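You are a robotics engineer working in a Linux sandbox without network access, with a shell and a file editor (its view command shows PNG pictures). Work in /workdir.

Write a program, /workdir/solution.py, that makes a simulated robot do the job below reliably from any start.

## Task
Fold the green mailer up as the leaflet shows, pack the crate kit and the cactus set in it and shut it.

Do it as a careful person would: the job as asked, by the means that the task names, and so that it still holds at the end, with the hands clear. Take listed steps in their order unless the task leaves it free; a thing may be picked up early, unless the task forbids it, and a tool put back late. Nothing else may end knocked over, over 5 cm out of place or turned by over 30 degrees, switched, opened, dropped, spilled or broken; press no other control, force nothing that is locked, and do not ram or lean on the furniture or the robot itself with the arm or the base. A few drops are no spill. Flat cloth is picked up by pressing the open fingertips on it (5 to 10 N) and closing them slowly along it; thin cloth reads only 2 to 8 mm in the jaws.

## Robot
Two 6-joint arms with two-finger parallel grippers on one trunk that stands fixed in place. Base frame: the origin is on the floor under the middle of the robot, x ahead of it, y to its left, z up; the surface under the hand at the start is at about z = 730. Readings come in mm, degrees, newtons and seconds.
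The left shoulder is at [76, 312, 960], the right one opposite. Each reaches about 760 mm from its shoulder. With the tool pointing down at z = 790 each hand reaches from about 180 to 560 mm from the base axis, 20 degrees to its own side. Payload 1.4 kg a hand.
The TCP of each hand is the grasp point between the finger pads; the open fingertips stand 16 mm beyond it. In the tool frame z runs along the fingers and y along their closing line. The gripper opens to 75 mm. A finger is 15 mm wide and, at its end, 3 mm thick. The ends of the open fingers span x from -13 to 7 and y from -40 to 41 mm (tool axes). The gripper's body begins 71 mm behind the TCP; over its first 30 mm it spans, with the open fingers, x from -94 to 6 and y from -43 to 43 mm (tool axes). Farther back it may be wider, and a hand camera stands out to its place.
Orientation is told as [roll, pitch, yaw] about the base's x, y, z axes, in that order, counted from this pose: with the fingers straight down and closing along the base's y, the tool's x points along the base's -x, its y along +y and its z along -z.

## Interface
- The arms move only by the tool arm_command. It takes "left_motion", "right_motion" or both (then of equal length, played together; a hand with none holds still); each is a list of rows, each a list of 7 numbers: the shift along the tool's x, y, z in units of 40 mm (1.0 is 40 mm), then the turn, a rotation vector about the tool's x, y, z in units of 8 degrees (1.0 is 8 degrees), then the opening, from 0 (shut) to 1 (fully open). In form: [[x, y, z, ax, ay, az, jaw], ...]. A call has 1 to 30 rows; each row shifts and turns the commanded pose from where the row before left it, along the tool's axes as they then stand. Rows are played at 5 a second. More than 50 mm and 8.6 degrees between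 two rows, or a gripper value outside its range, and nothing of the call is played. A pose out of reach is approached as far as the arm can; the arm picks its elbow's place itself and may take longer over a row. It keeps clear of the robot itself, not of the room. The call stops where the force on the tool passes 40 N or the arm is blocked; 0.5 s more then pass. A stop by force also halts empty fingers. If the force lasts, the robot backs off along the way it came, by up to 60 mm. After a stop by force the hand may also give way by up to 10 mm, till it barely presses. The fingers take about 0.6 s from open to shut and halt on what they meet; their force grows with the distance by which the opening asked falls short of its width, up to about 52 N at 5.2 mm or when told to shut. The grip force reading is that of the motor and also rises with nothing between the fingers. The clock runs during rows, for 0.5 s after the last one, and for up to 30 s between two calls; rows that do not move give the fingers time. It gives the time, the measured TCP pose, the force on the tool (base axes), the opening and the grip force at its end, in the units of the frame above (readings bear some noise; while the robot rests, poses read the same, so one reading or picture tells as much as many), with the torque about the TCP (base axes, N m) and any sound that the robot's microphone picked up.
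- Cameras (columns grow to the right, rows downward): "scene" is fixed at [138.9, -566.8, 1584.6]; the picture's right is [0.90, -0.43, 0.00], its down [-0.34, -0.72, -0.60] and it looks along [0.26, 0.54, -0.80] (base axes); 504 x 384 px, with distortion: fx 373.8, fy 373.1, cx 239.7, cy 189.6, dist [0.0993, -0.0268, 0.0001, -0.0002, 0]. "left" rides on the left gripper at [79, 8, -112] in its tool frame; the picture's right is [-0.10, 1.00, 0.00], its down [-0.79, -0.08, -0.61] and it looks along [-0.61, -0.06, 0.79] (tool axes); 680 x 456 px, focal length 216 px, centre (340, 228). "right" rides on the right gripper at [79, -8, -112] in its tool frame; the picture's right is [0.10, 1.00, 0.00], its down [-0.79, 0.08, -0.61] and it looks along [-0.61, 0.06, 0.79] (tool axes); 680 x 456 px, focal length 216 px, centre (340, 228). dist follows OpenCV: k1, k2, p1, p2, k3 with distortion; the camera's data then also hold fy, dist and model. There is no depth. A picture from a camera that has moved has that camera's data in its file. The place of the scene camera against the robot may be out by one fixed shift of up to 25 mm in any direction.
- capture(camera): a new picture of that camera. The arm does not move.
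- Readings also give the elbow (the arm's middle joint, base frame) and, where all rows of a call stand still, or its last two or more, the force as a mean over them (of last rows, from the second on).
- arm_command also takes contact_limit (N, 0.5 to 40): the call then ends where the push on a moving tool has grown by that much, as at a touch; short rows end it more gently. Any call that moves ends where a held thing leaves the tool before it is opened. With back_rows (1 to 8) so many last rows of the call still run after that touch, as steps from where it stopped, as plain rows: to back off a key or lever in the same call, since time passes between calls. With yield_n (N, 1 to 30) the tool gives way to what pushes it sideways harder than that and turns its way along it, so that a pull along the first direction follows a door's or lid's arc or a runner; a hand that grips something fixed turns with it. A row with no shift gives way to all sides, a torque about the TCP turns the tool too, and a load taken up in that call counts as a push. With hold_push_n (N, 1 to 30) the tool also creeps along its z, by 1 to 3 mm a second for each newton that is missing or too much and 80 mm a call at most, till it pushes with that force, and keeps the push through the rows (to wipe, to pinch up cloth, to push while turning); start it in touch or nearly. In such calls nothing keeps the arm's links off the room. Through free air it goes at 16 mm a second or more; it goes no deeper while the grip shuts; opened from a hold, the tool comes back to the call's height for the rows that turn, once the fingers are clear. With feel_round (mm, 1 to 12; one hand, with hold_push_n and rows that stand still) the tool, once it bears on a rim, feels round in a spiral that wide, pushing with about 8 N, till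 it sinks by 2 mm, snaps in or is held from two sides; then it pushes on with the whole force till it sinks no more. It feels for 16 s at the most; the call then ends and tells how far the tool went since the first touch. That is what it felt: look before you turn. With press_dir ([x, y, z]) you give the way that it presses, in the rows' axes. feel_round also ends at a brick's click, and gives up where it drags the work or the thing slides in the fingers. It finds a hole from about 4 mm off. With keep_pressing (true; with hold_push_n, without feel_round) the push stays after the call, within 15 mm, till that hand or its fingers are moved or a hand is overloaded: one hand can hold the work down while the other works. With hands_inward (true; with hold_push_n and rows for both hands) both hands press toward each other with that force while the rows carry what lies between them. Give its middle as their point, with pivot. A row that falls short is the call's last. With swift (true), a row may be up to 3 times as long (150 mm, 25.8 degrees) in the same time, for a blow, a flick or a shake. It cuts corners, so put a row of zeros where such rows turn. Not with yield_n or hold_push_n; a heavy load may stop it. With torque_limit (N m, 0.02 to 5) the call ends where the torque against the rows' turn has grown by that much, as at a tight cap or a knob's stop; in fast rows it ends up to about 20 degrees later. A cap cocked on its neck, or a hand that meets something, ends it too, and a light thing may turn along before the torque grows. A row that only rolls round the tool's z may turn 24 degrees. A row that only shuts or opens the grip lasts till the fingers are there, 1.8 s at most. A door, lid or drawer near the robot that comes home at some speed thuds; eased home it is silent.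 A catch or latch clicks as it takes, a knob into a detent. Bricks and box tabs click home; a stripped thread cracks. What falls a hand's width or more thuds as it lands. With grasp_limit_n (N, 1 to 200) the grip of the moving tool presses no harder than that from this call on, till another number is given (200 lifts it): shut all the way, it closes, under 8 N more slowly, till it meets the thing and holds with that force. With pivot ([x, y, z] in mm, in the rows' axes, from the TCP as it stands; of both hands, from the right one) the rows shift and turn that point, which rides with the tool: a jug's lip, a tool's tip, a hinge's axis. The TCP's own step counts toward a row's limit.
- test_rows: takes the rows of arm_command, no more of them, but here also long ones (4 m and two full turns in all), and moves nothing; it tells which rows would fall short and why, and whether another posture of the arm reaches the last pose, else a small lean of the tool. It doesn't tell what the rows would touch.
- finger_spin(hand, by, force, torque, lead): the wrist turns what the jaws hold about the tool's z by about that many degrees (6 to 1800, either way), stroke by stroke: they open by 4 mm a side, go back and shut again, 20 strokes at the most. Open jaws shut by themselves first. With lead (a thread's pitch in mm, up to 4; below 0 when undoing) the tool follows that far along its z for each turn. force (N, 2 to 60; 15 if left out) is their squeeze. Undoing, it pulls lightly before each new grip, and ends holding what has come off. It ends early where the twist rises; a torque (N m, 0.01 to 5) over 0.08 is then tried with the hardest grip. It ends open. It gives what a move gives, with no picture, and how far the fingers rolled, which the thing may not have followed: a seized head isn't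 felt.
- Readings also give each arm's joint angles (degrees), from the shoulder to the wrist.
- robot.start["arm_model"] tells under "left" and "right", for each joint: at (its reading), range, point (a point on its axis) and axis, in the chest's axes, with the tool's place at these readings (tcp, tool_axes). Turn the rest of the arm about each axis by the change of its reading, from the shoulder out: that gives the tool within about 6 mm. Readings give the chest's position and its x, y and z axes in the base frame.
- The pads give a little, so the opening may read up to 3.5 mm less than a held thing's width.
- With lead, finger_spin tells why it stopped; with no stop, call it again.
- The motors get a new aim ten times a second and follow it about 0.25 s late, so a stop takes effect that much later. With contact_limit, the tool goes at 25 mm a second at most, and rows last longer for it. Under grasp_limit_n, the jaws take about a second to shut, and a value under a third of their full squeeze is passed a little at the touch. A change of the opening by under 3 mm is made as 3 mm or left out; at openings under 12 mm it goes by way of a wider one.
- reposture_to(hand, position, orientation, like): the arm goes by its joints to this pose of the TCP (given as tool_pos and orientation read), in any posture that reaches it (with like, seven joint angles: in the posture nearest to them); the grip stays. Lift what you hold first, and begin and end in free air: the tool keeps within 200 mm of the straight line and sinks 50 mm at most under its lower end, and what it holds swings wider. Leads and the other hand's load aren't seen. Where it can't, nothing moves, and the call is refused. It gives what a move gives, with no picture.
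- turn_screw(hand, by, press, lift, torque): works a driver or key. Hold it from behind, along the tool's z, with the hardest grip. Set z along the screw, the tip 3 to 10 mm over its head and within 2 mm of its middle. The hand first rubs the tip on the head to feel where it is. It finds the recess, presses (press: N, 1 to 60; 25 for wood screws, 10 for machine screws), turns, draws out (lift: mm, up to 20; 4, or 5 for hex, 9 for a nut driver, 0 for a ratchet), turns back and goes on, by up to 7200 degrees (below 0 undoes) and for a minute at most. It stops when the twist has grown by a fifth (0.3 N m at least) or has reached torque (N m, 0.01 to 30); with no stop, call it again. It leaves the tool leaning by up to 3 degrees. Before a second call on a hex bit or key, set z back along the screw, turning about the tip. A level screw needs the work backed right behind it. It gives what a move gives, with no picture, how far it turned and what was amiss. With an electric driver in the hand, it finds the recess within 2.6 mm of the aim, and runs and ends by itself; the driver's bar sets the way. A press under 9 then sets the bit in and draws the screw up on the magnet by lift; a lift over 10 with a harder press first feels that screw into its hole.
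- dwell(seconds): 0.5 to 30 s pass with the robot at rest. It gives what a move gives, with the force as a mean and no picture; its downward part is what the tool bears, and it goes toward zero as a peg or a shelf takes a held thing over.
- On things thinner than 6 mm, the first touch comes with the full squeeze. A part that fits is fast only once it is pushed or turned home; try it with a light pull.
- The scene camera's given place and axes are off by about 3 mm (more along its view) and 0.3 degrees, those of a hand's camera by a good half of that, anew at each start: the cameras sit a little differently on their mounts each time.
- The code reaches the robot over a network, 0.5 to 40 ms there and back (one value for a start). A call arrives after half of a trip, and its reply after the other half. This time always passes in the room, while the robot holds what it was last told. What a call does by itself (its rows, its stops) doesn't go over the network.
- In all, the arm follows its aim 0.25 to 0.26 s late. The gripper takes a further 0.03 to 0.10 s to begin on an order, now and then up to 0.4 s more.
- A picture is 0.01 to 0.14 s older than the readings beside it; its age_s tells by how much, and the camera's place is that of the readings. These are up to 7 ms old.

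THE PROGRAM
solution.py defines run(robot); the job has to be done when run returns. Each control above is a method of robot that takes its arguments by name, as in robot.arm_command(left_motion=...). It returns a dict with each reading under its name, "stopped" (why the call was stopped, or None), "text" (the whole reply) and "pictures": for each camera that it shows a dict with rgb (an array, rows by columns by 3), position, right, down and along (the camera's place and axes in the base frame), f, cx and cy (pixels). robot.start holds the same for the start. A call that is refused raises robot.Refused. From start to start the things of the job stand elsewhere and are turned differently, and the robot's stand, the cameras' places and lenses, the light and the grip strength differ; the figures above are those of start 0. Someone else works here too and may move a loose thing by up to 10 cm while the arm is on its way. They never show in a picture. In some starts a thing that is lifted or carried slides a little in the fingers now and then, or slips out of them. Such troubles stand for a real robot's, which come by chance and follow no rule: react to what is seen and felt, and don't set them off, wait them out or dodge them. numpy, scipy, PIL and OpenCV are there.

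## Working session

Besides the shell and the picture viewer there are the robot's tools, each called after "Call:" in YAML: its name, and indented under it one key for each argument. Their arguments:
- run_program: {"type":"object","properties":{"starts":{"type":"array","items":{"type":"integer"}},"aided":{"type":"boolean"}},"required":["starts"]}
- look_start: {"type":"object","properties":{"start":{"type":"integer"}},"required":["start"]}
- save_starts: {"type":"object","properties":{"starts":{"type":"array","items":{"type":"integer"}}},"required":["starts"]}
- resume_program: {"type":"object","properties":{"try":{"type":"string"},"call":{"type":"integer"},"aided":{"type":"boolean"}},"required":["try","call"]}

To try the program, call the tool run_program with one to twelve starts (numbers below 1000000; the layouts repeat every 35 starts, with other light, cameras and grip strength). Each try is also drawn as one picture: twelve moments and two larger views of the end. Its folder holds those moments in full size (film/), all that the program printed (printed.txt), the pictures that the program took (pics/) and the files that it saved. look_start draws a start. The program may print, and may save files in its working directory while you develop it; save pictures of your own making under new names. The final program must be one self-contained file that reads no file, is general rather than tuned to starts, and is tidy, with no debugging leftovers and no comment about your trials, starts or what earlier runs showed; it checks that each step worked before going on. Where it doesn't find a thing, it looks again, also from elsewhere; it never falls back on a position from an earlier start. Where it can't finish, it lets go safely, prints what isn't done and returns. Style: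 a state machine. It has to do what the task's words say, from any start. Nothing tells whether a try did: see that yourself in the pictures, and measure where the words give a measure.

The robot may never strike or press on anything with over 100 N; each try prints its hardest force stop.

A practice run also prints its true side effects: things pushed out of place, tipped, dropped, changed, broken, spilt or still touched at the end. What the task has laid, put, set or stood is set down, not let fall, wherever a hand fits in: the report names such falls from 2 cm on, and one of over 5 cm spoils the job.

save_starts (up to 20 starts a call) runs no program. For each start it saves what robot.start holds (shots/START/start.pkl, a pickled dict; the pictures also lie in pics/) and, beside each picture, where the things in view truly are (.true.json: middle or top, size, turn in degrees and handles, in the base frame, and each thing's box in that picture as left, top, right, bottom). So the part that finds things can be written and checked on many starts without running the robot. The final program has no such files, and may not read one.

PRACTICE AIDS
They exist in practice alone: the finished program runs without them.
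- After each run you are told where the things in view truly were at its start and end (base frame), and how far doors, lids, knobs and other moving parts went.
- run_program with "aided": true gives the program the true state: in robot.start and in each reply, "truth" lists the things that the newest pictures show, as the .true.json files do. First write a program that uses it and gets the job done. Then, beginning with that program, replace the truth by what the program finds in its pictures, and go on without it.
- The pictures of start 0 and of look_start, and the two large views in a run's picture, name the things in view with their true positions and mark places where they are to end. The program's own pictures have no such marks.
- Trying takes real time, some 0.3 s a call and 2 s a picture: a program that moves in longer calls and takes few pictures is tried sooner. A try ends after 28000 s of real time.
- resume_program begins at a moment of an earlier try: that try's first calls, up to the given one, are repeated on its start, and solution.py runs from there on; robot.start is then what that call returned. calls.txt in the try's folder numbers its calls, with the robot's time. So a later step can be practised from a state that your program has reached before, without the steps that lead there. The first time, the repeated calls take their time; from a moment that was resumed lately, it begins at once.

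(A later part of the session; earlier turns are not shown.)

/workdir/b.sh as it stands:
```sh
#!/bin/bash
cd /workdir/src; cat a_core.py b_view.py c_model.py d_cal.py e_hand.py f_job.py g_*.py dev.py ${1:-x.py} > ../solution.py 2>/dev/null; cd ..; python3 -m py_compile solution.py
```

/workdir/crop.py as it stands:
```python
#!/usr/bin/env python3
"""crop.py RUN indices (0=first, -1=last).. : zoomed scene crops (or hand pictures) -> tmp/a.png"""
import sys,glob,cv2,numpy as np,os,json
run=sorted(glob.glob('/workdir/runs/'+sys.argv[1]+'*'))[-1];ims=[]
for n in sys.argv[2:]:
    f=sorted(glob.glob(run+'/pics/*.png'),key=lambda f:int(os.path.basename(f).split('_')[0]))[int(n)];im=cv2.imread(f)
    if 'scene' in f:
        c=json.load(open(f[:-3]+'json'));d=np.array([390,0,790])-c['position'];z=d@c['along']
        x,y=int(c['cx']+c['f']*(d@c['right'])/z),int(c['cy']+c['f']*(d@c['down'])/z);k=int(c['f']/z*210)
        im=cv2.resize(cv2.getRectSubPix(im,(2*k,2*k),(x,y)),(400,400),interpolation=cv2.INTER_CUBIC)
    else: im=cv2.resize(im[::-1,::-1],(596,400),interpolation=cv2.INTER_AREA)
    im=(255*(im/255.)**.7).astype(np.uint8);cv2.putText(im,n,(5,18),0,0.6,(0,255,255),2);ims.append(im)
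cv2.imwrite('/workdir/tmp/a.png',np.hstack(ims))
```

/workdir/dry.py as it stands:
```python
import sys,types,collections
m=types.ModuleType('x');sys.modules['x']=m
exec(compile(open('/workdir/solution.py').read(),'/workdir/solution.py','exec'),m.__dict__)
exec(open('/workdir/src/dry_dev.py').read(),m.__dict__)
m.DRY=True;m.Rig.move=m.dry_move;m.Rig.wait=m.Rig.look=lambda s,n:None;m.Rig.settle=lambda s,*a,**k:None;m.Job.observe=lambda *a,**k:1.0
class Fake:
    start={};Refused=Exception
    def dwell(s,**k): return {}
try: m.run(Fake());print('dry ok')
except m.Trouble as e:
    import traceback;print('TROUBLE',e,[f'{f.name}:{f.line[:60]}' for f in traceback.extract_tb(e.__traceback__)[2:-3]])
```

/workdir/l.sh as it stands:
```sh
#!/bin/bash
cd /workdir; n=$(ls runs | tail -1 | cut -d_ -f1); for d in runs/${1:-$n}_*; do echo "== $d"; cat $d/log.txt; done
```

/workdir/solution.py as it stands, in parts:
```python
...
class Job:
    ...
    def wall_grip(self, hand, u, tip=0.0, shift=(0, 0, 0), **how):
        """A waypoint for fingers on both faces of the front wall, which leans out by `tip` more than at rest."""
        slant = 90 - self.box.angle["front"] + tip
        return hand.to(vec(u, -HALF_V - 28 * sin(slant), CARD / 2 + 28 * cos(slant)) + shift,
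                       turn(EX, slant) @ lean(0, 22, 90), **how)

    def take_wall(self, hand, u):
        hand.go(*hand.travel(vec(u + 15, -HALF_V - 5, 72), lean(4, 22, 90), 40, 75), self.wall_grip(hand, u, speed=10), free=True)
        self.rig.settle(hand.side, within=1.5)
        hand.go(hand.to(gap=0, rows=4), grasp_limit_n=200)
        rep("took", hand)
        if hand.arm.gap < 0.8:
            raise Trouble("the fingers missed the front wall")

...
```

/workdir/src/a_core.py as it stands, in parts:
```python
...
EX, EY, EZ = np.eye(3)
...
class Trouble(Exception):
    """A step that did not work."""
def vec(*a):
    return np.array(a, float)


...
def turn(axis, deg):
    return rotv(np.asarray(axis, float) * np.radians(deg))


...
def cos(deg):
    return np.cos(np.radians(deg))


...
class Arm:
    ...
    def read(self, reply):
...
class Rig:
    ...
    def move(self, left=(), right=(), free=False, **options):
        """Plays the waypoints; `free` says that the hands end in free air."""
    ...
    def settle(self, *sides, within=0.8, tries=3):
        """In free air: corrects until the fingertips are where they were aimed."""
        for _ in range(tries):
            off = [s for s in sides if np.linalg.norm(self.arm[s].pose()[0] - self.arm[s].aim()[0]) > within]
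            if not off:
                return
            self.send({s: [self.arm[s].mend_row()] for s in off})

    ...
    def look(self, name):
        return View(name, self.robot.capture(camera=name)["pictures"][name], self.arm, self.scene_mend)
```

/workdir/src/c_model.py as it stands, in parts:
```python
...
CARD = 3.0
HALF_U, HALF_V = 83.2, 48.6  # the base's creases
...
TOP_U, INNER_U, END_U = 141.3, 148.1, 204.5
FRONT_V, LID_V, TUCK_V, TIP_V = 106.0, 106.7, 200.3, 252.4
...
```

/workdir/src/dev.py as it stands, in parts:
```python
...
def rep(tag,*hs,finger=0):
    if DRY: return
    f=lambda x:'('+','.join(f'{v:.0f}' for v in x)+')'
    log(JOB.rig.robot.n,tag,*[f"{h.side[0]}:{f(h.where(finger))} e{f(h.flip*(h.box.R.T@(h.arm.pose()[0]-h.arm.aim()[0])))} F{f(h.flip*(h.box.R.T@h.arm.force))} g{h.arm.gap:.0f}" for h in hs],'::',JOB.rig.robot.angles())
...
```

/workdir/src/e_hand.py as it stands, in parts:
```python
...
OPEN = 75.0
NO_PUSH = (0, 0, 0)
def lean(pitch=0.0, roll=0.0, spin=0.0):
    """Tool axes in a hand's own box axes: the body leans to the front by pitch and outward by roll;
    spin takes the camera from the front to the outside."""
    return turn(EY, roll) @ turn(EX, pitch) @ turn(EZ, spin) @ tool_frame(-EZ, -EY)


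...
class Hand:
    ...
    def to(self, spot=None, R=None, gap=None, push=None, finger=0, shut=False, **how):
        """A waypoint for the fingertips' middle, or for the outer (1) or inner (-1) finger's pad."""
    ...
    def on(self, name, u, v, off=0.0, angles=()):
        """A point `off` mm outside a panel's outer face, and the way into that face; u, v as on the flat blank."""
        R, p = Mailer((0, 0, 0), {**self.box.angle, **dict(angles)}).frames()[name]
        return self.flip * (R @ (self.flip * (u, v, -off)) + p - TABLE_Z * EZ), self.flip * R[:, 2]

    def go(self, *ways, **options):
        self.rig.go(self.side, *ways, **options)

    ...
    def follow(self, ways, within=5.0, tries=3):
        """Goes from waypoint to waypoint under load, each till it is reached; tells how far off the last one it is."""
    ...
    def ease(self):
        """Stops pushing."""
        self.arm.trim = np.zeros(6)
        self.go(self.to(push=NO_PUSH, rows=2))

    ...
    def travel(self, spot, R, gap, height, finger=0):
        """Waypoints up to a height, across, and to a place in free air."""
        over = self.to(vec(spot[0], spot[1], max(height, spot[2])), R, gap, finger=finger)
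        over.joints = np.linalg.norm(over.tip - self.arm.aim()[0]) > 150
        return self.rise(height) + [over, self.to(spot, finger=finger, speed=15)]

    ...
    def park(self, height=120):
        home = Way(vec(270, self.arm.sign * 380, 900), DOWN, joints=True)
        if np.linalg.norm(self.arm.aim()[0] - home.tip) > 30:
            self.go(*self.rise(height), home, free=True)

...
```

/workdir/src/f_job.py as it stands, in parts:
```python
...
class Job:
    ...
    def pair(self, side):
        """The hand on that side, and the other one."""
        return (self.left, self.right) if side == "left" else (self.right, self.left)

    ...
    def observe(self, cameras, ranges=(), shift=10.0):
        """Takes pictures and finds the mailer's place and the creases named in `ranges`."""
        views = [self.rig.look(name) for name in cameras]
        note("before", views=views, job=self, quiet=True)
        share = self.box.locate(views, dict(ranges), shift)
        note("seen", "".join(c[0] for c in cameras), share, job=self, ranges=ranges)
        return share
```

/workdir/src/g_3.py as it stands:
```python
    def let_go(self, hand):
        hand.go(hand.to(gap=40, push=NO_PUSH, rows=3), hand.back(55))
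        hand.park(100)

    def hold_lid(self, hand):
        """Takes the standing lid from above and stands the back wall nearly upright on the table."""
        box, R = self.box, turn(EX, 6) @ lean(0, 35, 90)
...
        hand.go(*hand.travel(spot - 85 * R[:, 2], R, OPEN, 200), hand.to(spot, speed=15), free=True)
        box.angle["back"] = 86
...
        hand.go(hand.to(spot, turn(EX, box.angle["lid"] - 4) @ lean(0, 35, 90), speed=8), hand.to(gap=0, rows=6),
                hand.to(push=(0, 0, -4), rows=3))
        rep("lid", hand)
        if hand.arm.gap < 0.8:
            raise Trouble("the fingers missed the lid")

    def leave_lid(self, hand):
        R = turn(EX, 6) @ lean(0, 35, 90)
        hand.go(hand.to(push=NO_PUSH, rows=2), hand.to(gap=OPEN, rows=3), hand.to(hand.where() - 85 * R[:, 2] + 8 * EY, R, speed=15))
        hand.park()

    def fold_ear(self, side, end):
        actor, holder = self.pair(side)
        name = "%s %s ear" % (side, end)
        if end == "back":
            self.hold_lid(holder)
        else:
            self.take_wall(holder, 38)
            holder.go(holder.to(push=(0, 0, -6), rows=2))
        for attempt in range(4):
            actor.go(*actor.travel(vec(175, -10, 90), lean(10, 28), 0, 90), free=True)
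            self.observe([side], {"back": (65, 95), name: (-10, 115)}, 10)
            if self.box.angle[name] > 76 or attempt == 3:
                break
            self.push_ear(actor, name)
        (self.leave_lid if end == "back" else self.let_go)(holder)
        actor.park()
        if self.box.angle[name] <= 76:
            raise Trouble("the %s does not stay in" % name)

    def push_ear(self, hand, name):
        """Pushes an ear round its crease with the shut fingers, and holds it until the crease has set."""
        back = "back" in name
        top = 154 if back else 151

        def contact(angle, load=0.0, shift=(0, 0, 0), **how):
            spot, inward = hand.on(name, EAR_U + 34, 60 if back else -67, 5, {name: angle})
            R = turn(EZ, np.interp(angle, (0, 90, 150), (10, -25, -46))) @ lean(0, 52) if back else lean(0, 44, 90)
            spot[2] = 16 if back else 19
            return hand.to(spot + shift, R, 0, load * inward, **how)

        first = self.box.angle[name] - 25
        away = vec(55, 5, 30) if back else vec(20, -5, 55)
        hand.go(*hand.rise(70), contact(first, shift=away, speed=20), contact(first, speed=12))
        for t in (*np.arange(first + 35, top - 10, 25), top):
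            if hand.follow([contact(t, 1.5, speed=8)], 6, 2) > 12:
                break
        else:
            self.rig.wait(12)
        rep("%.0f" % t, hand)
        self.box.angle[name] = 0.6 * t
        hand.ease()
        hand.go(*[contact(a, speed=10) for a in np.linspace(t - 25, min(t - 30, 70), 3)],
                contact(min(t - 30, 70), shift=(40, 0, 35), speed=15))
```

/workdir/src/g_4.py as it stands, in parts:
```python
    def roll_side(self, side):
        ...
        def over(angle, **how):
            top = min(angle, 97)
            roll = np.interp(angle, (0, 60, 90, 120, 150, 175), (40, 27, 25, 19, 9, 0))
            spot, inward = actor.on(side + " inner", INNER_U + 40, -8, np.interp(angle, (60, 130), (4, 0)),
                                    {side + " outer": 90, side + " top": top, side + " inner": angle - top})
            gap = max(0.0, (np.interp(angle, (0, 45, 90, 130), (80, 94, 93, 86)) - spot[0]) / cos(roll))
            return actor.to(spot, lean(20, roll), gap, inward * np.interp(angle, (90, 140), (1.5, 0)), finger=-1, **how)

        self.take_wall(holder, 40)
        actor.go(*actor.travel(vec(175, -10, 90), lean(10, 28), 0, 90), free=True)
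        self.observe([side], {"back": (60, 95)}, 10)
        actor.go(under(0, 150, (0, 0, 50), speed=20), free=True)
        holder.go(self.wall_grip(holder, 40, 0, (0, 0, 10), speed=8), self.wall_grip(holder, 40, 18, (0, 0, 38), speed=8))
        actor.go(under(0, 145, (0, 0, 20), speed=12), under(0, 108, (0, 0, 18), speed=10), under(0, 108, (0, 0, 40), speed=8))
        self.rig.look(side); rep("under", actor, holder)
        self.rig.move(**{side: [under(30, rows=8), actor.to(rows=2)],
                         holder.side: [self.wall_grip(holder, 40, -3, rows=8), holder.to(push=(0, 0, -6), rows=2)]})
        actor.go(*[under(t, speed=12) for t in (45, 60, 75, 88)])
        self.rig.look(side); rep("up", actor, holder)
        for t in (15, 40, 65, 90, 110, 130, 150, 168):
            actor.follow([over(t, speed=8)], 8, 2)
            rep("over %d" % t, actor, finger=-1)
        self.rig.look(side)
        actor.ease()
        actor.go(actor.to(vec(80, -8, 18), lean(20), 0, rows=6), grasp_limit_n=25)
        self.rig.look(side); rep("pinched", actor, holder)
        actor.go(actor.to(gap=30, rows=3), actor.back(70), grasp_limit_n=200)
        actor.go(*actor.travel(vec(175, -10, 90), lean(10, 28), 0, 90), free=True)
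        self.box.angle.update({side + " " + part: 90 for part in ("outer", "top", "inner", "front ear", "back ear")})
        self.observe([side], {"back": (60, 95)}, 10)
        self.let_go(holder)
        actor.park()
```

Call:
resume_program:
  try: "047_start0"
  call: 205
  aided: true

```text
start 0: the program ran to its end; ended at 528 s after 30 calls; force stops 0; side effects: none; picture: runs/048_start0/film.png
truly, at the start (base frame, mm): green mailer middle [398.0, 28.0, 731.0], turned -102.0 degrees; crate kit middle [585.0, 206.0, 738.0], turned -118.0 degrees; green mailer inside top [402.0, 27.0, 733.0], turned -102.0 degrees; cactus set middle [526.0, -179.0, 738.0], turned -158.0 degrees; stair tread middle [271.0, -570.0, 772.0], turned -180.0 degrees; stair tread middle [368.0, -570.0, 772.0], turned -180.0 degrees; newel post middle [470.0, -542.0, 769.0], turned 180.0 degrees; glazed roof panel middle [118.0, -560.0, 738.0], turned 180.0 degrees; stair tread middle [271.0, -662.0, 772.0], turned -180.0 degrees; stair tread middle [368.0, -662.0, 772.0], turned -180.0 degrees; pole sleeve middle [520.0, -542.0, 763.0], turned 180.0 degrees; green mailer left inner wall middle [434.0, 200.0, 731.0], turned to -0.0 degrees (shut 90.0, open 0.0); tiled stair base middle [520.0, -675.0, 839.0], turned 180.0 degrees; green mailer right inner wall middle [363.0, -145.0, 731.0], turned to -0.0 degrees (shut 90.0, open 0.0); green mailer left wall top middle [428.0, 169.0, 731.0], turned to -0.0 degrees (shut 90.0, open 0.0); green mailer right wall top middle [369.0, -114.0, 731.0], turned to -0.0 degrees (shut 90.0, open 0.0)
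truly, at the end (base frame, mm): green mailer middle [410.0, -21.0, 731.0], turned -91.0 degrees; crate kit middle [585.0, 206.0, 738.0], turned -118.0 degrees; green mailer inside top [414.0, -21.0, 733.0], turned -91.0 degrees; cactus set middle [526.0, -179.0, 738.0], turned -158.0 degrees; stair tread middle [271.0, -570.0, 772.0], turned -180.0 degrees; stair tread middle [368.0, -570.0, 772.0], turned -180.0 degrees; glazed roof panel middle [118.0, -560.0, 738.0], turned 180.0 degrees; newel post middle [470.0, -542.0, 769.0], turned 180.0 degrees; green mailer left inner wall middle [415.0, 155.0, 732.0], turned to 0.1 degrees (shut 90.0, open 0.0); green mailer right wall top middle [407.0, -141.0, 780.0], turned to 35.0 degrees (shut 90.0, open 0.0); stair tread middle [271.0, -662.0, 772.0], turned -180.0 degrees; green mailer right inner wall middle [408.0, -117.0, 798.0], turned to 62.0 degrees (shut 90.0, open 0.0); green mailer left wall top middle [414.0, 124.0, 732.0], turned to 0.2 degrees (shut 90.0, open 0.0); pole sleeve middle [520.0, -542.0, 763.0], turned 180.0 degrees; stair tread middle [368.0, -662.0, 772.0], turned -180.0 degrees; green mailer right outer wall middle [408.0, -123.0, 754.0], turned to 51.0 degrees (shut 90.0, open 0.0)
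truly, parts that move: green mailer left inner wall turns from 90 (shut) to 0 (open) degrees: -0 at the start, -0 to 0.2 on the way, 0.1 at the end; green mailer right inner wall turns from 90 (shut) to 0 (open) degrees: -0 at the start, -0 to 115.4 on the way, 62 at the end; green mailer left wall top turns from 90 (shut) to 0 (open) degrees: -0 at the start, -0 to 0.3 on the way, 0.2 at the end; green mailer right wall top turns from 90 (shut) to 0 (open) degrees: -0 at the start, -0 to 65.8 on the way, 35 at the end; green mailer right front ear turns from 90 (shut) to 0 (open) degrees: -6.4 at the start, -6.5 to 158.9 on the way, 89.4 at the end; green mailer left front ear turns from 90 (shut) to 0 (open) degrees: -8 at the start, -8 to 152 on the way, 90.7 at the end; green mailer tuck flap turns from 90 (shut) to 0 (open) degrees: -0.3 at the start, -0.3 to 0.8 on the way, 0.7 at the end; green mailer lid turns from 90 (shut) to 0 (open) degrees: -0.1 at the start, -0.1 to 2.1 on the way, 0.4 at the end
```

```bash
cd /workdir && ./l.sh; ./crop.py 048 1 2 3
```

```text
== runs/048_start0
208 took l:(41,-48,30) e(-1,1,0) F(-0,2,0) g2 :: F=86 B=78 Lfe=91 Lbe=84 Rfe=95 Rbe=86 |413,-19,-91
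210 seen r 0.97 [411.8  -7.1 -88.8] B~77 :: Rw=4 |413,-19,-91
214 under r:(193,-7,32) e(1,-1,-4) F(1,0,-2) g0 l:(42,-61,62) e(2,-2,-3) F(-1,2,-0) g2 :: F=64 Ro=7 Rt=4 Ri=3 |410,-18,-91 tilt 5
217 up r:(97,-8,106) e(3,0,-3) F(1,2,-1) g0 l:(40,-52,29) e(1,-2,-2) F(-0,-2,6) g2 :: F=90 Ro=80 Rt=7 Ri=6 |410,-20,-91
218 over 15 r:(75,-7,108) e(-1,1,1) F(1,-1,0) g11 :: Rbe=91 Ro=91 Rt=9 Ri=8 |410,-20,-91
219 over 40 r:(54,-7,102) e(-4,1,3) F(0,-1,3) g41 :: Rt=26 Ri=13 |410,-20,-91
220 over 65 r:(43,-7,85) e(0,1,1) F(-0,-0,2) g57 :: Rt=49 |410,-20,-91
221 over 90 r:(36,-7,65) e(-1,1,2) F(1,-2,3) g63 :: Rt=65 Ri=22 |410,-20,-91
222 over 110 r:(40,-7,49) e(2,1,1) F(1,-1,2) g55 :: Ri=44 |410,-20,-91
223 over 130 r:(46,-7,38) e(2,2,4) F(2,0,4) g43 :: Ri=62 |410,-20,-91
224 over 150 r:(59,-7,25) e(2,1,0) F(1,-2,2) g29 :: Ri=88 |410,-20,-91
225 over 168 r:(67,-7,19) e(1,1,-1) F(2,-2,2) g20 :: Rfe=90 Rt=62 Ri=104 |410,-20,-91
229 pinched r:(82,-7,19) e(2,1,1) F(2,-1,0) g9 l:(40,-53,29) e(1,-3,-2) F(1,-0,7) g2 :: Rt=64 Ri=115 |410,-20,-91
232 seen r 0.68 [409.9 -10.5 -88.6] B~77 Rbe~90 Ro~90 Rt~90 Ri~90 :: Rbe=86 Ro=51 Rt=35 Ri=62 |410,-20,-91
CHECKPOINT side1 call 235 t 528.20
```

View /workdir/tmp/a.png

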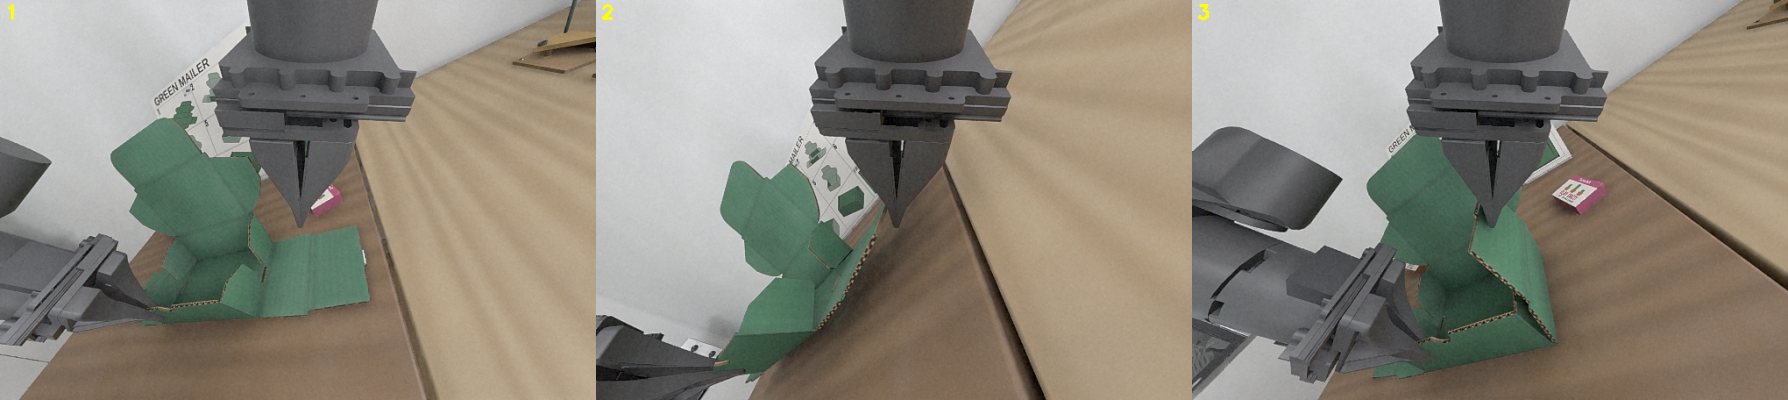

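```bash
cd /workdir && python3 - <<'E'
p='src/g_4.py';s=open(p).read()
s=s.replace('''            spot, inward = actor.on(side + " inner", INNER_U + 40, -8,''','''            reach = np.interp(angle, (15, 65, 115, 150), (40, 12, 12, 38))
            spot, inward = actor.on(side + " inner", INNER_U + reach, -8,''')
s=s.replace("inward * np.interp(angle, (90, 140), (1.5, 0))","inward * np.interp(angle, (110, 150), (70 / reach, 0))")
s=s.replace("(15, 40, 65, 90, 110, 130, 150, 168)","(15, 40, 65, 90, 115, 135, 150, 168)").replace("actor.follow([over(t, speed=8)], 8, 2)","actor.follow([over(t, speed=6)], 4, 2)")
open(p,'w').write(s)
E
./b.sh
```

```text
(no output)
```

Call:
resume_program:
  try: "047_start0"
  call: 205
  aided: true

```text
start 0: the program ran to its end; ended at 532 s after 34 calls; force stops 0; side effects: none; picture: runs/049_start0/film.png
truly, at the start (base frame, mm): green mailer middle [398.0, 28.0, 731.0], turned -102.0 degrees; crate kit middle [585.0, 206.0, 738.0], turned -118.0 degrees; green mailer inside top [402.0, 27.0, 733.0], turned -102.0 degrees; cactus set middle [526.0, -179.0, 738.0], turned -158.0 degrees; stair tread middle [271.0, -570.0, 772.0], turned -180.0 degrees; stair tread middle [368.0, -570.0, 772.0], turned -180.0 degrees; newel post middle [470.0, -542.0, 769.0], turned 180.0 degrees; glazed roof panel middle [118.0, -560.0, 738.0], turned 180.0 degrees; stair tread middle [271.0, -662.0, 772.0], turned -180.0 degrees; stair tread middle [368.0, -662.0, 772.0], turned -180.0 degrees; pole sleeve middle [520.0, -542.0, 763.0], turned 180.0 degrees; green mailer left inner wall middle [434.0, 200.0, 731.0], turned to -0.0 degrees (shut 90.0, open 0.0); tiled stair base middle [520.0, -675.0, 839.0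], turned 180.0 degrees; green mailer right inner wall middle [363.0, -145.0, 731.0], turned to -0.0 degrees (shut 90.0, open 0.0); green mailer left wall top middle [428.0, 169.0, 731.0], turned to -0.0 degrees (shut 90.0, open 0.0); green mailer right wall top middle [369.0, -114.0, 731.0], turned to -0.0 degrees (shut 90.0, open 0.0)
truly, at the end (base frame, mm): green mailer middle [410.0, -21.0, 731.0], turned -91.0 degrees; crate kit middle [585.0, 206.0, 738.0], turned -118.0 degrees; green mailer inside top [414.0, -21.0, 733.0], turned -91.0 degrees; cactus set middle [526.0, -179.0, 738.0], turned -158.0 degrees; stair tread middle [271.0, -570.0, 772.0], turned -180.0 degrees; stair tread middle [368.0, -570.0, 772.0], turned -180.0 degrees; glazed roof panel middle [118.0, -560.0, 738.0], turned 180.0 degrees; newel post middle [470.0, -542.0, 769.0], turned 180.0 degrees; green mailer left inner wall middle [413.0, 155.0, 732.0], turned to 0.1 degrees (shut 90.0, open 0.0); green mailer right wall top middle [409.0, -141.0, 780.0], turned to 37.8 degrees (shut 90.0, open 0.0); stair tread middle [271.0, -662.0, 772.0], turned -180.0 degrees; green mailer right inner wall middle [409.0, -117.0, 798.0], turned to 60.1 degrees (shut 90.0, open 0.0); green mailer left wall top middle [413.0, 123.0, 732.0], turned to 0.2 degrees (shut 90.0, open 0.0); pole sleeve middle [520.0, -542.0, 763.0], turned 180.0 degrees; stair tread middle [368.0, -662.0, 772.0], turned -180.0 degrees; green mailer right outer wall middle [409.0, -123.0, 754.0], turned to 51.4 degrees (shut 90.0, open 0.0)
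truly, parts that move: green mailer left inner wall turns from 90 (shut) to 0 (open) degrees: -0 at the start, -0 to 0.1 on the way, 0.1 at the end; green mailer right inner wall turns from 90 (shut) to 0 (open) degrees: -0 at the start, -0 to 112.5 on the way, 60.1 at the end; green mailer left wall top turns from 90 (shut) to 0 (open) degrees: -0 at the start, -0 to 0.2 on the way, 0.2 at the end; green mailer right wall top turns from 90 (shut) to 0 (open) degrees: -0 at the start, -0 to 68 on the way, 37.8 at the end; green mailer right outer wall turns from 90 (shut) to 0 (open) degrees: 0.4 at the start, 0.3 to 90.6 on the way, 51.4 at the end; green mailer left front ear turns from 90 (shut) to 0 (open) degrees: 90.7 at the start, 90.7 to 90.7 on the way, 90.7 at the end; green mailer front wall turns from 90 (shut) to 0 (open) degrees: 85.5 at the start, 63.9 to 89.6 on the way, 85.8 at the end; green mailer left back ear turns from 90 (shut) to 0 (open) degrees: 84.3 at the start, 84.2 to 84.3 on the way, 84.2 at the end
```

```bash
cd /workdir && ./l.sh
```

```text
== runs/049_start0
208 took l:(40,-48,30) e(-1,1,1) F(-1,0,-0) g2 :: F=86 B=79 Lfe=91 Lbe=84 Rfe=95 Rbe=86 |412,-20,-91
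210 seen r 0.96 [411.2  -8.2 -88.9] B~77 :: Rw=4 |412,-19,-91
214 under r:(192,-7,33) e(-1,-1,-3) F(1,2,-2) g0 l:(42,-61,63) e(2,-2,-2) F(-2,1,-0) g2 :: F=64 Ro=7 Rt=4 Ri=3 |409,-19,-91 tilt 5
217 up r:(96,-9,105) e(3,-0,-3) F(2,-1,-1) g0 l:(39,-51,29) e(0,-1,-1) F(1,-1,5) g2 :: F=89 Ro=81 Rt=7 Ri=7 |411,-22,-91
218 over 15 r:(74,-8,107) e(-3,0,1) F(2,-3,1) g10 :: Rbe=91 Ro=91 Rt=10 Ri=8 |411,-22,-91
220 over 40 r:(62,-7,91) e(-4,1,2) F(0,0,2) g31 :: Rt=29 Ri=13 |411,-22,-91
221 over 65 r:(69,-9,70) e(1,-2,-2) F(1,-1,4) g28 :: Rt=52 Ri=11 |411,-22,-91
222 over 90 r:(68,-9,64) e(3,-1,1) F(1,-2,6) g31 :: Rt=66 Ri=14 |411,-22,-91
224 over 115 r:(69,-8,54) e(5,-1,-1) F(-1,0,4) g26 :: Rt=68 Ri=53 |411,-22,-91
226 over 135 r:(60,-6,43) e(2,2,2) F(2,-2,4) g29 :: Ri=67 |411,-22,-91
228 over 150 r:(58,-4,28) e(1,4,2) F(2,-0,3) g29 :: Ri=82 |411,-22,-91
229 over 168 r:(66,-5,22) e(-0,3,-0) F(4,-2,3) g20 :: Rfe=93 Rt=65 Ri=100 |411,-21,-91
233 pinched r:(82,-5,21) e(2,3,3) F(3,-3,1) g9 l:(39,-51,29) e(1,-1,-1) F(0,-1,6) g2 :: Rfe=90 Rt=68 Ri=112 |410,-21,-91
236 seen r 0.70 [410.8 -11.9 -88.8] B~77 Rbe~90 Ro~90 Rt~90 Ri~90 :: Rbe=86 Ro=52 Rt=38 Ri=60 |410,-21,-91
CHECKPOINT side1 call 239 t 531.80
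```

```bash
cd /workdir && python3 - <<'E'
p='src/g_3.py';s=open(p).read()
a=s.index('    def hold_lid');b=s.index('    def leave_lid')
s=s[:a]+'''    def lid_grip(self, hand, wall, lift=0.0, tip=0.0, **how):
        """A waypoint for fingers on both faces of the standing lid, with the back wall at this angle."""
        spot = hand.on("lid", 25, LID_V + 84, -CARD / 2, {"back": wall})[0]
        return hand.to(spot + lift * EZ, turn(EX, wall + tip + self.box.angle["lid"] - 90) @ lean(0, 35, 90), **how)

    def hold_lid(self, hand, wall=86):
        """Takes the standing lid from above and stands the back wall nearly upright on the table."""
        R = turn(EX, 6) @ lean(0, 35, 90)
        spot = hand.on("lid", 25, LID_V + 84, -CARD / 2)[0] + 8 * EY
        hand.go(*hand.travel(spot - 85 * R[:, 2], R, OPEN, 200), hand.to(spot, speed=15), free=True)
        hand.go(self.lid_grip(hand, wall, speed=8), hand.to(gap=0, rows=6), hand.to(push=(0, 0, -4), rows=3), grasp_limit_n=200)
        self.box.angle["back"] = wall
        rep("lid", hand)
        if hand.arm.gap < 0.8:
            raise Trouble("the fingers missed the lid")

'''+s[b:]
open(p,'w').write(s)
p='src/g_4.py';s=open(p).read()
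s=s.replace("self.take_wall(holder, 40)","self.hold_lid(holder)")
s=s.replace("holder.go(self.wall_grip(holder, 40, 0, (0, 0, 10), speed=8), self.wall_grip(holder, 40, 18, (0, 0, 38), speed=8))","holder.go(self.lid_grip(holder, 86, 40, push=NO_PUSH, speed=8))")
s=s.replace("[self.wall_grip(holder, 40, -3, rows=8), holder.to(push=(0, 0, -6), rows=2)]","[self.lid_grip(holder, 89, rows=8), holder.to(push=(0, 0, -5), rows=2)]")
s=s.replace("self.let_go(holder)","self.leave_lid(holder)")
s=s.replace("(40, 12, 12, 38)","(40, 20, 20, 38)")
open(p,'w').write(s)
E
./b.sh;python3 dry.py | sort | uniq -c | sort -rn | cut -c1-60 | awk '{$1="";print}' | cut -d']' -f1 | sort -u
```

```text
 dry ok
 tight ['arms 16', 'tuck/L21 -5'
 tight ['arms 18', 'tuck/L21 -5'
 tight ['arms 5', 'tuck/L21 -5'
 tight ['arms 9', 'tuck/L21 -5'
 tight ['tuck/L12 -3'
 tight ['tuck/L21 -5'
```

Call:
resume_program:
  try: "047_start0"
  call: 205
  aided: true

```text
start 0: the program ran to its end; ended at 523 s after 30 calls; force stops 0; side effects: mailer lid is still touched; mailer flap is still touched; mailer right inner is still touched; mailer right dust is still touched; picture: runs/050_start0/film.png
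truly, at the start (base frame, mm): green mailer middle [398.0, 28.0, 731.0], turned -102.0 degrees; crate kit middle [585.0, 206.0, 738.0], turned -118.0 degrees; green mailer inside top [402.0, 27.0, 733.0], turned -102.0 degrees; cactus set middle [526.0, -179.0, 738.0], turned -158.0 degrees; stair tread middle [271.0, -570.0, 772.0], turned -180.0 degrees; stair tread middle [368.0, -570.0, 772.0], turned -180.0 degrees; newel post middle [470.0, -542.0, 769.0], turned 180.0 degrees; glazed roof panel middle [118.0, -560.0, 738.0], turned 180.0 degrees; stair tread middle [271.0, -662.0, 772.0], turned -180.0 degrees; stair tread middle [368.0, -662.0, 772.0], turned -180.0 degrees; pole sleeve middle [520.0, -542.0, 763.0], turned 180.0 degrees; green mailer left inner wall middle [434.0, 200.0, 731.0], turned to -0.0 degrees (shut 90.0, open 0.0); tiled stair base middle [520.0, -675.0, 839.0], turned 180.0 degrees; green mailer right inner wall middle [363.0, -145.0, 731.0], turned to -0.0 degrees (shut 90.0, open 0.0); green mailer left wall top middle [428.0, 169.0, 731.0], turned to -0.0 degrees (shut 90.0, open 0.0); green mailer right wall top middle [369.0, -114.0, 731.0], turned to -0.0 degrees (shut 90.0, open 0.0)
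truly, at the end (base frame, mm): green mailer middle [419.0, -2.0, 733.0], turned -83.0 degrees; crate kit middle [585.0, 206.0, 738.0], turned -118.0 degrees; green mailer inside top [423.0, -1.0, 734.0], turned -83.0 degrees; cactus set middle [526.0, -179.0, 738.0], turned -158.0 degrees; green mailer right wall top middle [431.0, -82.0, 792.0], turned to 73.4 degrees (shut 90.0, open 0.0); green mailer right outer wall middle [431.0, -85.0, 762.0], turned to 89.0 degrees (shut 90.0, open 0.0); green mailer right inner wall middle [430.0, -73.0, 765.0], turned to 95.9 degrees (shut 90.0, open 0.0); green mailer right front ear middle [402.0, -85.0, 762.0], turned to 89.3 degrees (shut 90.0, open 0.0); green mailer tuck flap middle [468.0, 5.0, 908.0], turned to 3.1 degrees (shut 90.0, open 0.0); green mailer right back ear middle [459.0, -77.0, 761.0], turned to 89.3 degrees (shut 90.0, open 0.0); green mailer lid middle [471.0, 5.0, 836.0], turned to 5.8 degrees (shut 90.0, open 0.0); green mailer right lid wing middle [482.0, -87.0, 836.0], turned to 3.0 degrees (shut 90.0, open 0.0); green mailer left lid wing middle [460.0, 97.0, 836.0], turned to -0.9 degrees (shut 90.0, open 0.0); green mailer front wall middle [370.0, -8.0, 763.0], turned to 86.6 degrees (shut 90.0, open 0.0); green mailer back wall middle [470.0, 5.0, 761.0], turned to 86.9 degrees (shut 90.0, open 0.0); green mailer left back ear middle [439.0, 83.0, 761.0], turned to 84.2 degrees (shut 90.0, open 0.0)
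truly, parts that move: green mailer left inner wall turns from 90 (shut) to 0 (open) degrees: -0 at the start, -0 to 0.1 on the way, 0.1 at the end; green mailer right inner wall turns from 90 (shut) to 0 (open) degrees: -0 at the start, -0 to 99.8 on the way, 95.9 at the end; green mailer left wall top turns from 90 (shut) to 0 (open) degrees: -0 at the start, -0 to 0.2 on the way, 0.2 at the end; green mailer right wall top turns from 90 (shut) to 0 (open) degrees: -0 at the start, -0 to 91.7 on the way, 73.4 at the end; green mailer right outer wall turns from 90 (shut) to 0 (open) degrees: 0.4 at the start, 0.4 to 90.5 on the way, 89 at the end; green mailer tuck flap turns from 90 (shut) to 0 (open) degrees: 0.8 at the start, -0.3 to 3.1 on the way, 3.1 at the end; green mailer lid turns from 90 (shut) to 0 (open) degrees: 1 at the start, -0.8 to 5.8 on the way, 5.8 at the end; green mailer left lid wing turns from 90 (shut) to 0 (open) degrees: -1 at the start, -1 to -0.9 on the way, -0.9 at the end
```

```bash
cd /workdir && ./l.sh
```

```text
== runs/050_start0
207 lid l:(27,53,142) e(1,-2,-1) F(2,-4,2) g2 :: F=85 B=86 Lfe=91 Lbe=84 Rfe=95 Rbe=86 Rw=4 |407,-20,-90
209 seen r 0.96 [404.8  -8.2 -88.5] B~85 ::  |407,-20,-90
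213 under r:(192,-10,31) e(-1,-4,-5) F(2,0,-1) g0 l:(31,51,176) e(6,-3,-6) F(0,0,-0) g2 :: B=77 Ro=8 Rt=5 Ri=4 |407,-10,-90 tilt 13
216 up r:(116,-6,95) e(22,2,-14) F(8,-1,-1) g0 l:(34,47,143) e(9,0,-1) F(2,2,5) g2 :: B=89 lid=3 Ro=62 Rt=8 Ri=8 |406,-10,-91 tilt 1
218 over 15 r:(73,-11,106) e(-4,-3,-0) F(2,-1,-0) g10 :: Rbe=89 Ro=88 Rt=7 Ri=6 |405,-9,-90
220 over 40 r:(66,-7,91) e(3,1,-0) F(2,-0,2) g34 :: Ro=90 Rt=12 Ri=9 |405,-9,-90
221 over 65 r:(59,-7,78) e(-2,1,2) F(2,-3,2) g37 :: Rt=36 Ri=12 |405,-9,-90
222 over 90 r:(55,-7,64) e(-2,1,1) F(1,-2,5) g40 :: Rt=68 |405,-9,-90
224 over 115 r:(57,-6,57) e(-0,2,4) F(1,-2,8) g33 :: Rfe=104 Ro=87 Rt=91 |405,-9,-90
226 over 135 r:(54,-0,55) e(-0,7,16) F(10,-6,18) g32 :: F=87 Rfe=108 Ro=89 Rt=89 Ri=18 |409,-9,-87
228 over 150 r:(54,21,46) e(-3,28,19) F(10,-2,13) g29 :: B=88 lid=6 Rfe=89 Rt=72 Ri=80 |418,-4,-84 tilt 1
230 over 168 r:(55,21,45) e(-12,29,22) F(9,-1,10) g18 :: tuck=3 Ri=85 |419,-3,-83 tilt 2
234 pinched r:(64,23,44) e(-16,31,26) F(6,-4,7) g13 l:(47,59,141) e(22,12,-3) F(4,2,4) g3 :: Ri=100 |419,-3,-83 tilt 1
   # 235 ['right hand out of reach, approached as far as the arm can: row 4 (row 4: the arm would meet the other arm; short by 17.0 mm and 0.0 degrees)']
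EXC Trouble('a move was cut short: right hand out of reach, approached as far as the arm can: row 4 (row 4: the arm would meet the other arm; short by 17.0 mm and 0.0 degrees)') ["run:j.roll_side('right');save('side1',j)", 'roll_side:actor.go(actor.to(gap=30, rows=3), actor.back(70),']
```

```bash
cd /workdir && cat > src/g_4.py <<'E'

    def roll_side(self, side):
        """Lifts the side panel, rolls it over the ears and pinches it till its tab is in the slot."""
        actor, holder = self.pair(side)

        def under(angle, reach=108, shift=(0, 0, 0), **how):
            spot, inward = actor.on(side + " outer", HALF_U + reach, -8, 5, {side + " outer": angle})
            return actor.to(spot + shift, lean(20, np.interp(angle, (30, 90), (55, 40))), 0, **how)

        def over(angle, **how):
            top = min(angle, np.interp(angle, (150, 175), (70, 90)))
            roll = np.interp(angle, (0, 60, 90, 120, 150, 175), (40, 27, 25, 19, 10, 3))
            spot, inward = actor.on(side + " inner", INNER_U + np.interp(angle, (90, 140, 175), (40, 30, 46)), -8,
                                    np.interp(angle, (60, 130), (4, 0)),
                                    {side + " outer": 90, side + " top": top, side + " inner": angle - top})
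            gap = max(0.0, (np.interp(angle, (0, 45, 90, 130), (80, 94, 93, 86)) - spot[0]) / cos(roll))
            return actor.to(spot, lean(20, roll), gap, inward * np.interp(angle, (90, 140), (1.5, 0)), finger=-1, **how)

        self.hold_lid(holder, 83)
        actor.go(*actor.travel(vec(175, -10, 90), lean(10, 28), 0, 90), free=True)
        self.observe([side], {"back": (60, 95)}, 10)
        actor.go(under(0, 150, (0, 0, 50), speed=20), free=True)
        holder.go(self.lid_grip(holder, 86, 44, 3, push=NO_PUSH, speed=8))
        self.rig.settle(holder.side, within=2)
        actor.go(under(0, 145, (0, 0, 20), speed=12), under(0, 108, (0, 0, 18), speed=10), under(0, 108, (0, 0, 40), speed=8))
        rep("under", actor, holder)
        self.rig.move(**{side: [under(30, rows=8)], holder.side: [self.lid_grip(holder, 82, 3, rows=8)]})
        self.rig.settle(holder.side, within=2)
        holder.go(self.lid_grip(holder, 81, push=(0, 0, -5), rows=3))
        actor.go(*[under(t, speed=12) for t in (45, 60, 75, 88)])
        rep("up", actor, holder)
        self.box.angle.update({side + " outer": 82, side + " top": 7, side + " inner": 6})
        self.observe([side], {side + " outer": (60, 95)}, 6)
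        for t in (15, 40, 65, 90, 110, 130, 150, 163, 175):
            actor.follow([over(t, speed=8)], 8, 2)
            if t == 150:
                holder.go(self.lid_grip(holder, 90, speed=4))
            if t >= 90:
                rep("over %d" % t, actor, finger=-1)
        actor.ease()
        actor.go(actor.to(vec(80, -8, 12), lean(20), 0, push=(0, 0, -6), rows=6), grasp_limit_n=15)
        self.rig.look(side); rep("pinched", actor, holder)
        actor.go(actor.to(gap=30, push=NO_PUSH, rows=3), actor.to(vec(80, -20, 75), lean(20, 18), 40, speed=12), grasp_limit_n=200)
        actor.go(*actor.travel(vec(175, -10, 90), lean(10, 28), 0, 90), free=True)
        self.box.angle.update({side + " " + part: 90 for part in ("outer", "top", "inner", "front ear", "back ear")})
        self.observe([side], {"back": (60, 95), side + " outer": (40, 95)}, 10)
        self.leave_lid(holder)
        actor.park()
E
sed -i 's/top = 154 if back else 151/top = 157 if back else 144/' src/g_3.py
cat > d.sh <<'E'
#!/bin/bash
cd /workdir; ./b.sh; python3 dry.py | python3 -c "
import sys,re
best={}
for l in sys.stdin:
    if 'tight' in l:
        a,b=l.split('] [',1)
        for k,v in re.findall(r\"'([^']*?) (-?\d+)'\",a):
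            k=re.sub(r'\d+$','',k)
            if k not in best or int(v)<best[k][0]: best[k]=(int(v),b.strip()[:90])
    else: print(l.strip()[:300])
for k,v in best.items(): print(k,*v)
"
E
chmod +x d.sh; ./d.sh
```

```text
dry ok
tuck/L -7 'roll_side:holder.go(self.lid_grip(holder, 90, spee']
right inner/R -13 'roll_side:actor.go(actor.to(vec(80, -8, 12), lean(']
arms 20 'roll_side:actor.go(actor.to(vec(80, -8, 12), lean(']
```

Call:
resume_program:
  try: "047_start0"
  call: 205
  aided: true

```text
start 0: the program ran to its end; ended at 528 s after 32 calls; force stops 0; side effects: mailer lid is still touched; mailer flap is still touched; mailer right inner is still touched; picture: runs/051_start0/film.png
truly, at the start (base frame, mm): green mailer middle [398.0, 28.0, 731.0], turned -102.0 degrees; crate kit middle [585.0, 206.0, 738.0], turned -118.0 degrees; green mailer inside top [402.0, 27.0, 733.0], turned -102.0 degrees; cactus set middle [526.0, -179.0, 738.0], turned -158.0 degrees; stair tread middle [271.0, -570.0, 772.0], turned -180.0 degrees; stair tread middle [368.0, -570.0, 772.0], turned -180.0 degrees; newel post middle [470.0, -542.0, 769.0], turned 180.0 degrees; glazed roof panel middle [118.0, -560.0, 738.0], turned 180.0 degrees; stair tread middle [271.0, -662.0, 772.0], turned -180.0 degrees; stair tread middle [368.0, -662.0, 772.0], turned -180.0 degrees; pole sleeve middle [520.0, -542.0, 763.0], turned 180.0 degrees; green mailer left inner wall middle [434.0, 200.0, 731.0], turned to -0.0 degrees (shut 90.0, open 0.0); tiled stair base middle [520.0, -675.0, 839.0], turned 180.0 degrees; green mailer right inner wall middle [363.0, -145.0, 731.0], turned to -0.0 degrees (shut 90.0, open 0.0); green mailer left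 wall top middle [428.0, 169.0, 731.0], turned to -0.0 degrees (shut 90.0, open 0.0); green mailer right wall top middle [369.0, -114.0, 731.0], turned to -0.0 degrees (shut 90.0, open 0.0)
truly, at the end (base frame, mm): green mailer middle [409.0, -18.0, 731.0], turned -88.0 degrees; crate kit middle [585.0, 206.0, 738.0], turned -118.0 degrees; green mailer inside top [413.0, -18.0, 733.0], turned -88.0 degrees; cactus set middle [526.0, -179.0, 738.0], turned -158.0 degrees; green mailer right front ear middle [382.0, -99.0, 761.0], turned to 89.2 degrees (shut 90.0, open 0.0); green mailer right outer wall middle [412.0, -102.0, 761.0], turned to 88.6 degrees (shut 90.0, open 0.0); green mailer right inner wall middle [411.0, -88.0, 765.0], turned to 91.3 degrees (shut 90.0, open 0.0); green mailer right wall top middle [412.0, -99.0, 791.0], turned to 72.6 degrees (shut 90.0, open 0.0); green mailer tuck flap middle [458.0, -16.0, 908.0], turned to 2.1 degrees (shut 90.0, open 0.0); green mailer right back ear middle [443.0, -97.0, 761.0], turned to 89.1 degrees (shut 90.0, open 0.0); green mailer lid middle [462.0, -16.0, 836.0], turned to 10.3 degrees (shut 90.0, open 0.0); green mailer left lid wing middle [459.0, 77.0, 836.0], turned to -0.9 degrees (shut 90.0, open 0.0); green mailer front wall middle [358.0, -20.0, 760.0], turned to 85.3 degrees (shut 90.0, open 0.0); green mailer right lid wing middle [465.0, -109.0, 836.0], turned to 1.5 degrees (shut 90.0, open 0.0); green mailer back wall middle [461.0, -16.0, 760.0], turned to 82.6 degrees (shut 90.0, open 0.0); green mailer left back ear middle [437.0, 65.0, 761.0], turned to 84.2 degrees (shut 90.0, open 0.0)
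truly, parts that move: green mailer left inner wall turns from 90 (shut) to 0 (open) degrees: -0 at the start, -0 to 0.1 on the way, 0.1 at the end; green mailer right inner wall turns from 90 (shut) to 0 (open) degrees: -0 at the start, -0 to 91.3 on the way, 91.3 at the end; green mailer left wall top turns from 90 (shut) to 0 (open) degrees: -0 at the start, -0 to 0.2 on the way, 0.2 at the end; green mailer right wall top turns from 90 (shut) to 0 (open) degrees: -0 at the start, -0 to 89.1 on the way, 72.6 at the end; green mailer right outer wall turns from 90 (shut) to 0 (open) degrees: 0.4 at the start, 0.4 to 90.7 on the way, 88.6 at the end; green mailer tuck flap turns from 90 (shut) to 0 (open) degrees: 0.8 at the start, -0.7 to 2.7 on the way, 2.1 at the end; green mailer lid turns from 90 (shut) to 0 (open) degrees: 1 at the start, -0.6 to 10.6 on the way, 10.3 at the end; green mailer left lid wing turns from 90 (shut) to 0 (open) degrees: -1 at the start, -1 to -0.9 on the way, -0.9 at the end
```

```bash
cd /workdir && ./l.sh
```

```text
== runs/051_start0
207 lid l:(27,61,142) e(3,1,-0) F(-0,0,5) g2 :: F=85 B=84 Lfe=91 Lbe=84 Rfe=95 Rbe=86 Rw=4 |407,-20,-90
209 seen r 0.96 [405.3  -8.  -88.2] B~82 ::  |407,-20,-90
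215 under r:(193,-10,30) e(1,-3,-6) F(2,0,-2) g0 l:(31,55,186) e(4,-1,-2) F(2,-2,0) g2 :: B=78 Ro=8 Rt=4 Ri=4 |419,-12,-89 tilt 15
221 up r:(95,-9,106) e(2,-0,-3) F(2,-1,-1) g0 l:(27,65,142) e(4,-1,-2) F(0,-1,5) g2 :: B=83 Rbe=88 Ro=80 Rt=8 Ri=7 |405,-19,-90 tilt 1
222 seen r 0.96 [405.4  -8.4 -88. ] Ro~81 ::  |405,-19,-90 tilt 1
226 over 90 r:(36,-6,67) e(-0,3,2) F(0,0,2) g63 :: Rbe=90 Ro=90 Rt=71 Ri=11 |405,-19,-90
227 over 110 r:(43,-6,55) e(1,2,2) F(1,-2,3) g51 :: Ro=86 Rt=89 Ri=14 |405,-19,-90
228 over 130 r:(52,-5,47) e(1,3,4) F(1,-2,5) g36 :: Ro=88 Ri=30 |405,-19,-90
230 over 150 r:(59,-8,31) e(1,0,-2) F(1,-3,2) g29 :: lid=10 tuck=3 Rfe=90 Rt=86 Ri=62 Rw=2 |407,-19,-88
231 over 163 r:(63,-9,23) e(-0,-1,1) F(0,-1,3) g23 :: Rt=89 Ri=72 |407,-19,-88
233 over 175 r:(67,-9,22) e(-3,-1,7) F(5,-8,12) g18 :: Ri=77 |408,-19,-88
236 pinched r:(76,-9,21) e(-5,-1,9) F(5,-5,12) g19 l:(29,53,142) e(3,8,-1) F(-0,3,4) g2 :: Rbe=92 Ro=90 Rt=83 Ri=82 |408,-18,-88
   # 237 ['right hand out of reach, approached as far as the arm can: row 3 (row 3: the arm would meet the other arm; short by 5.0 mm and 1.0 degrees)', 'the right forearm leant on something, up to 5 N']
EXC Trouble('a move was cut short: right hand out of reach, approached as far as the arm can: row 3 (row 3: the arm would meet the other arm; short by 5.0 mm and 1.0 degrees)') ["run:j.roll_side('right');save('side1',j)", 'roll_side:actor.go(actor.to(gap=30, push=NO_PUSH, rows=3), a']
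```

```bash
cd /workdir && python3 - <<'E'
p='src/g_4.py';s=open(p).read()
s=s.replace("lean(20,","lean(28,").replace("lean(20)","lean(28)").replace("reach, -8, 5","reach, -3, 5")
s=s.replace("np.interp(angle, (90, 140, 175), (40, 30, 46)), -8,","np.interp(angle, (90, 165, 175), (40, 45, 42)), -3,")
s=s.replace("np.interp(angle, (150, 175), (70, 90))","np.interp(angle, (165, 175), (87, 75))")
s=s.replace("self.hold_lid(holder, 83)","self.hold_lid(holder, 85)").replace("86, 44, 3,","86, 54, 3,").replace("(0, 0, 40), speed=8","(0, 0, 46), speed=8")
s=s.replace("holder, 82, 3,","holder, 85, 3,").replace("holder, 81, push=(0, 0, -5)","holder, 85, push=(0, -1, -5)")
s=s.replace('''            if t == 150:
                holder.go(self.lid_grip(holder, 90, speed=4))
''','').replace("if t >= 90:","if t >= 130:").replace("150, 163, 175)","150, 165)")
s=s.replace('''        actor.go(actor.to(vec(80, -8, 12), lean(28), 0, push=(0, 0, -6), rows=6), grasp_limit_n=15)
        self.rig.look(side); rep("pinched", actor, holder)
''','''        actor.go(actor.to(vec(80, -3, 19), lean(28), 0, push=(0, 0, 1), rows=6), grasp_limit_n=25)
        rep("pinched", actor, holder)
        actor.go(actor.to(push=(0, 0, -15), rows=4), grasp_limit_n=10)
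        self.rig.look(side); rep("pushed", actor, holder)
''').replace("vec(80, -20, 75), lean(28, 18)","vec(80, -25, 75), lean(28, 22)")
s=s.replace("np.interp(angle, (30, 90), (55, 40))","np.interp(angle, (30, 90), (50, 40))")
open(p,'w').write(s)
E
./d.sh
```

```text
dry ok
tuck/L -5 'roll_side:self.hold_lid(holder, 85)', 'hold_lid:hand.go(self.lid_grip(hand, wall, speed='
right inner/R -14 'roll_side:actor.go(actor.to(vec(80, -3, 19), lean(']
```

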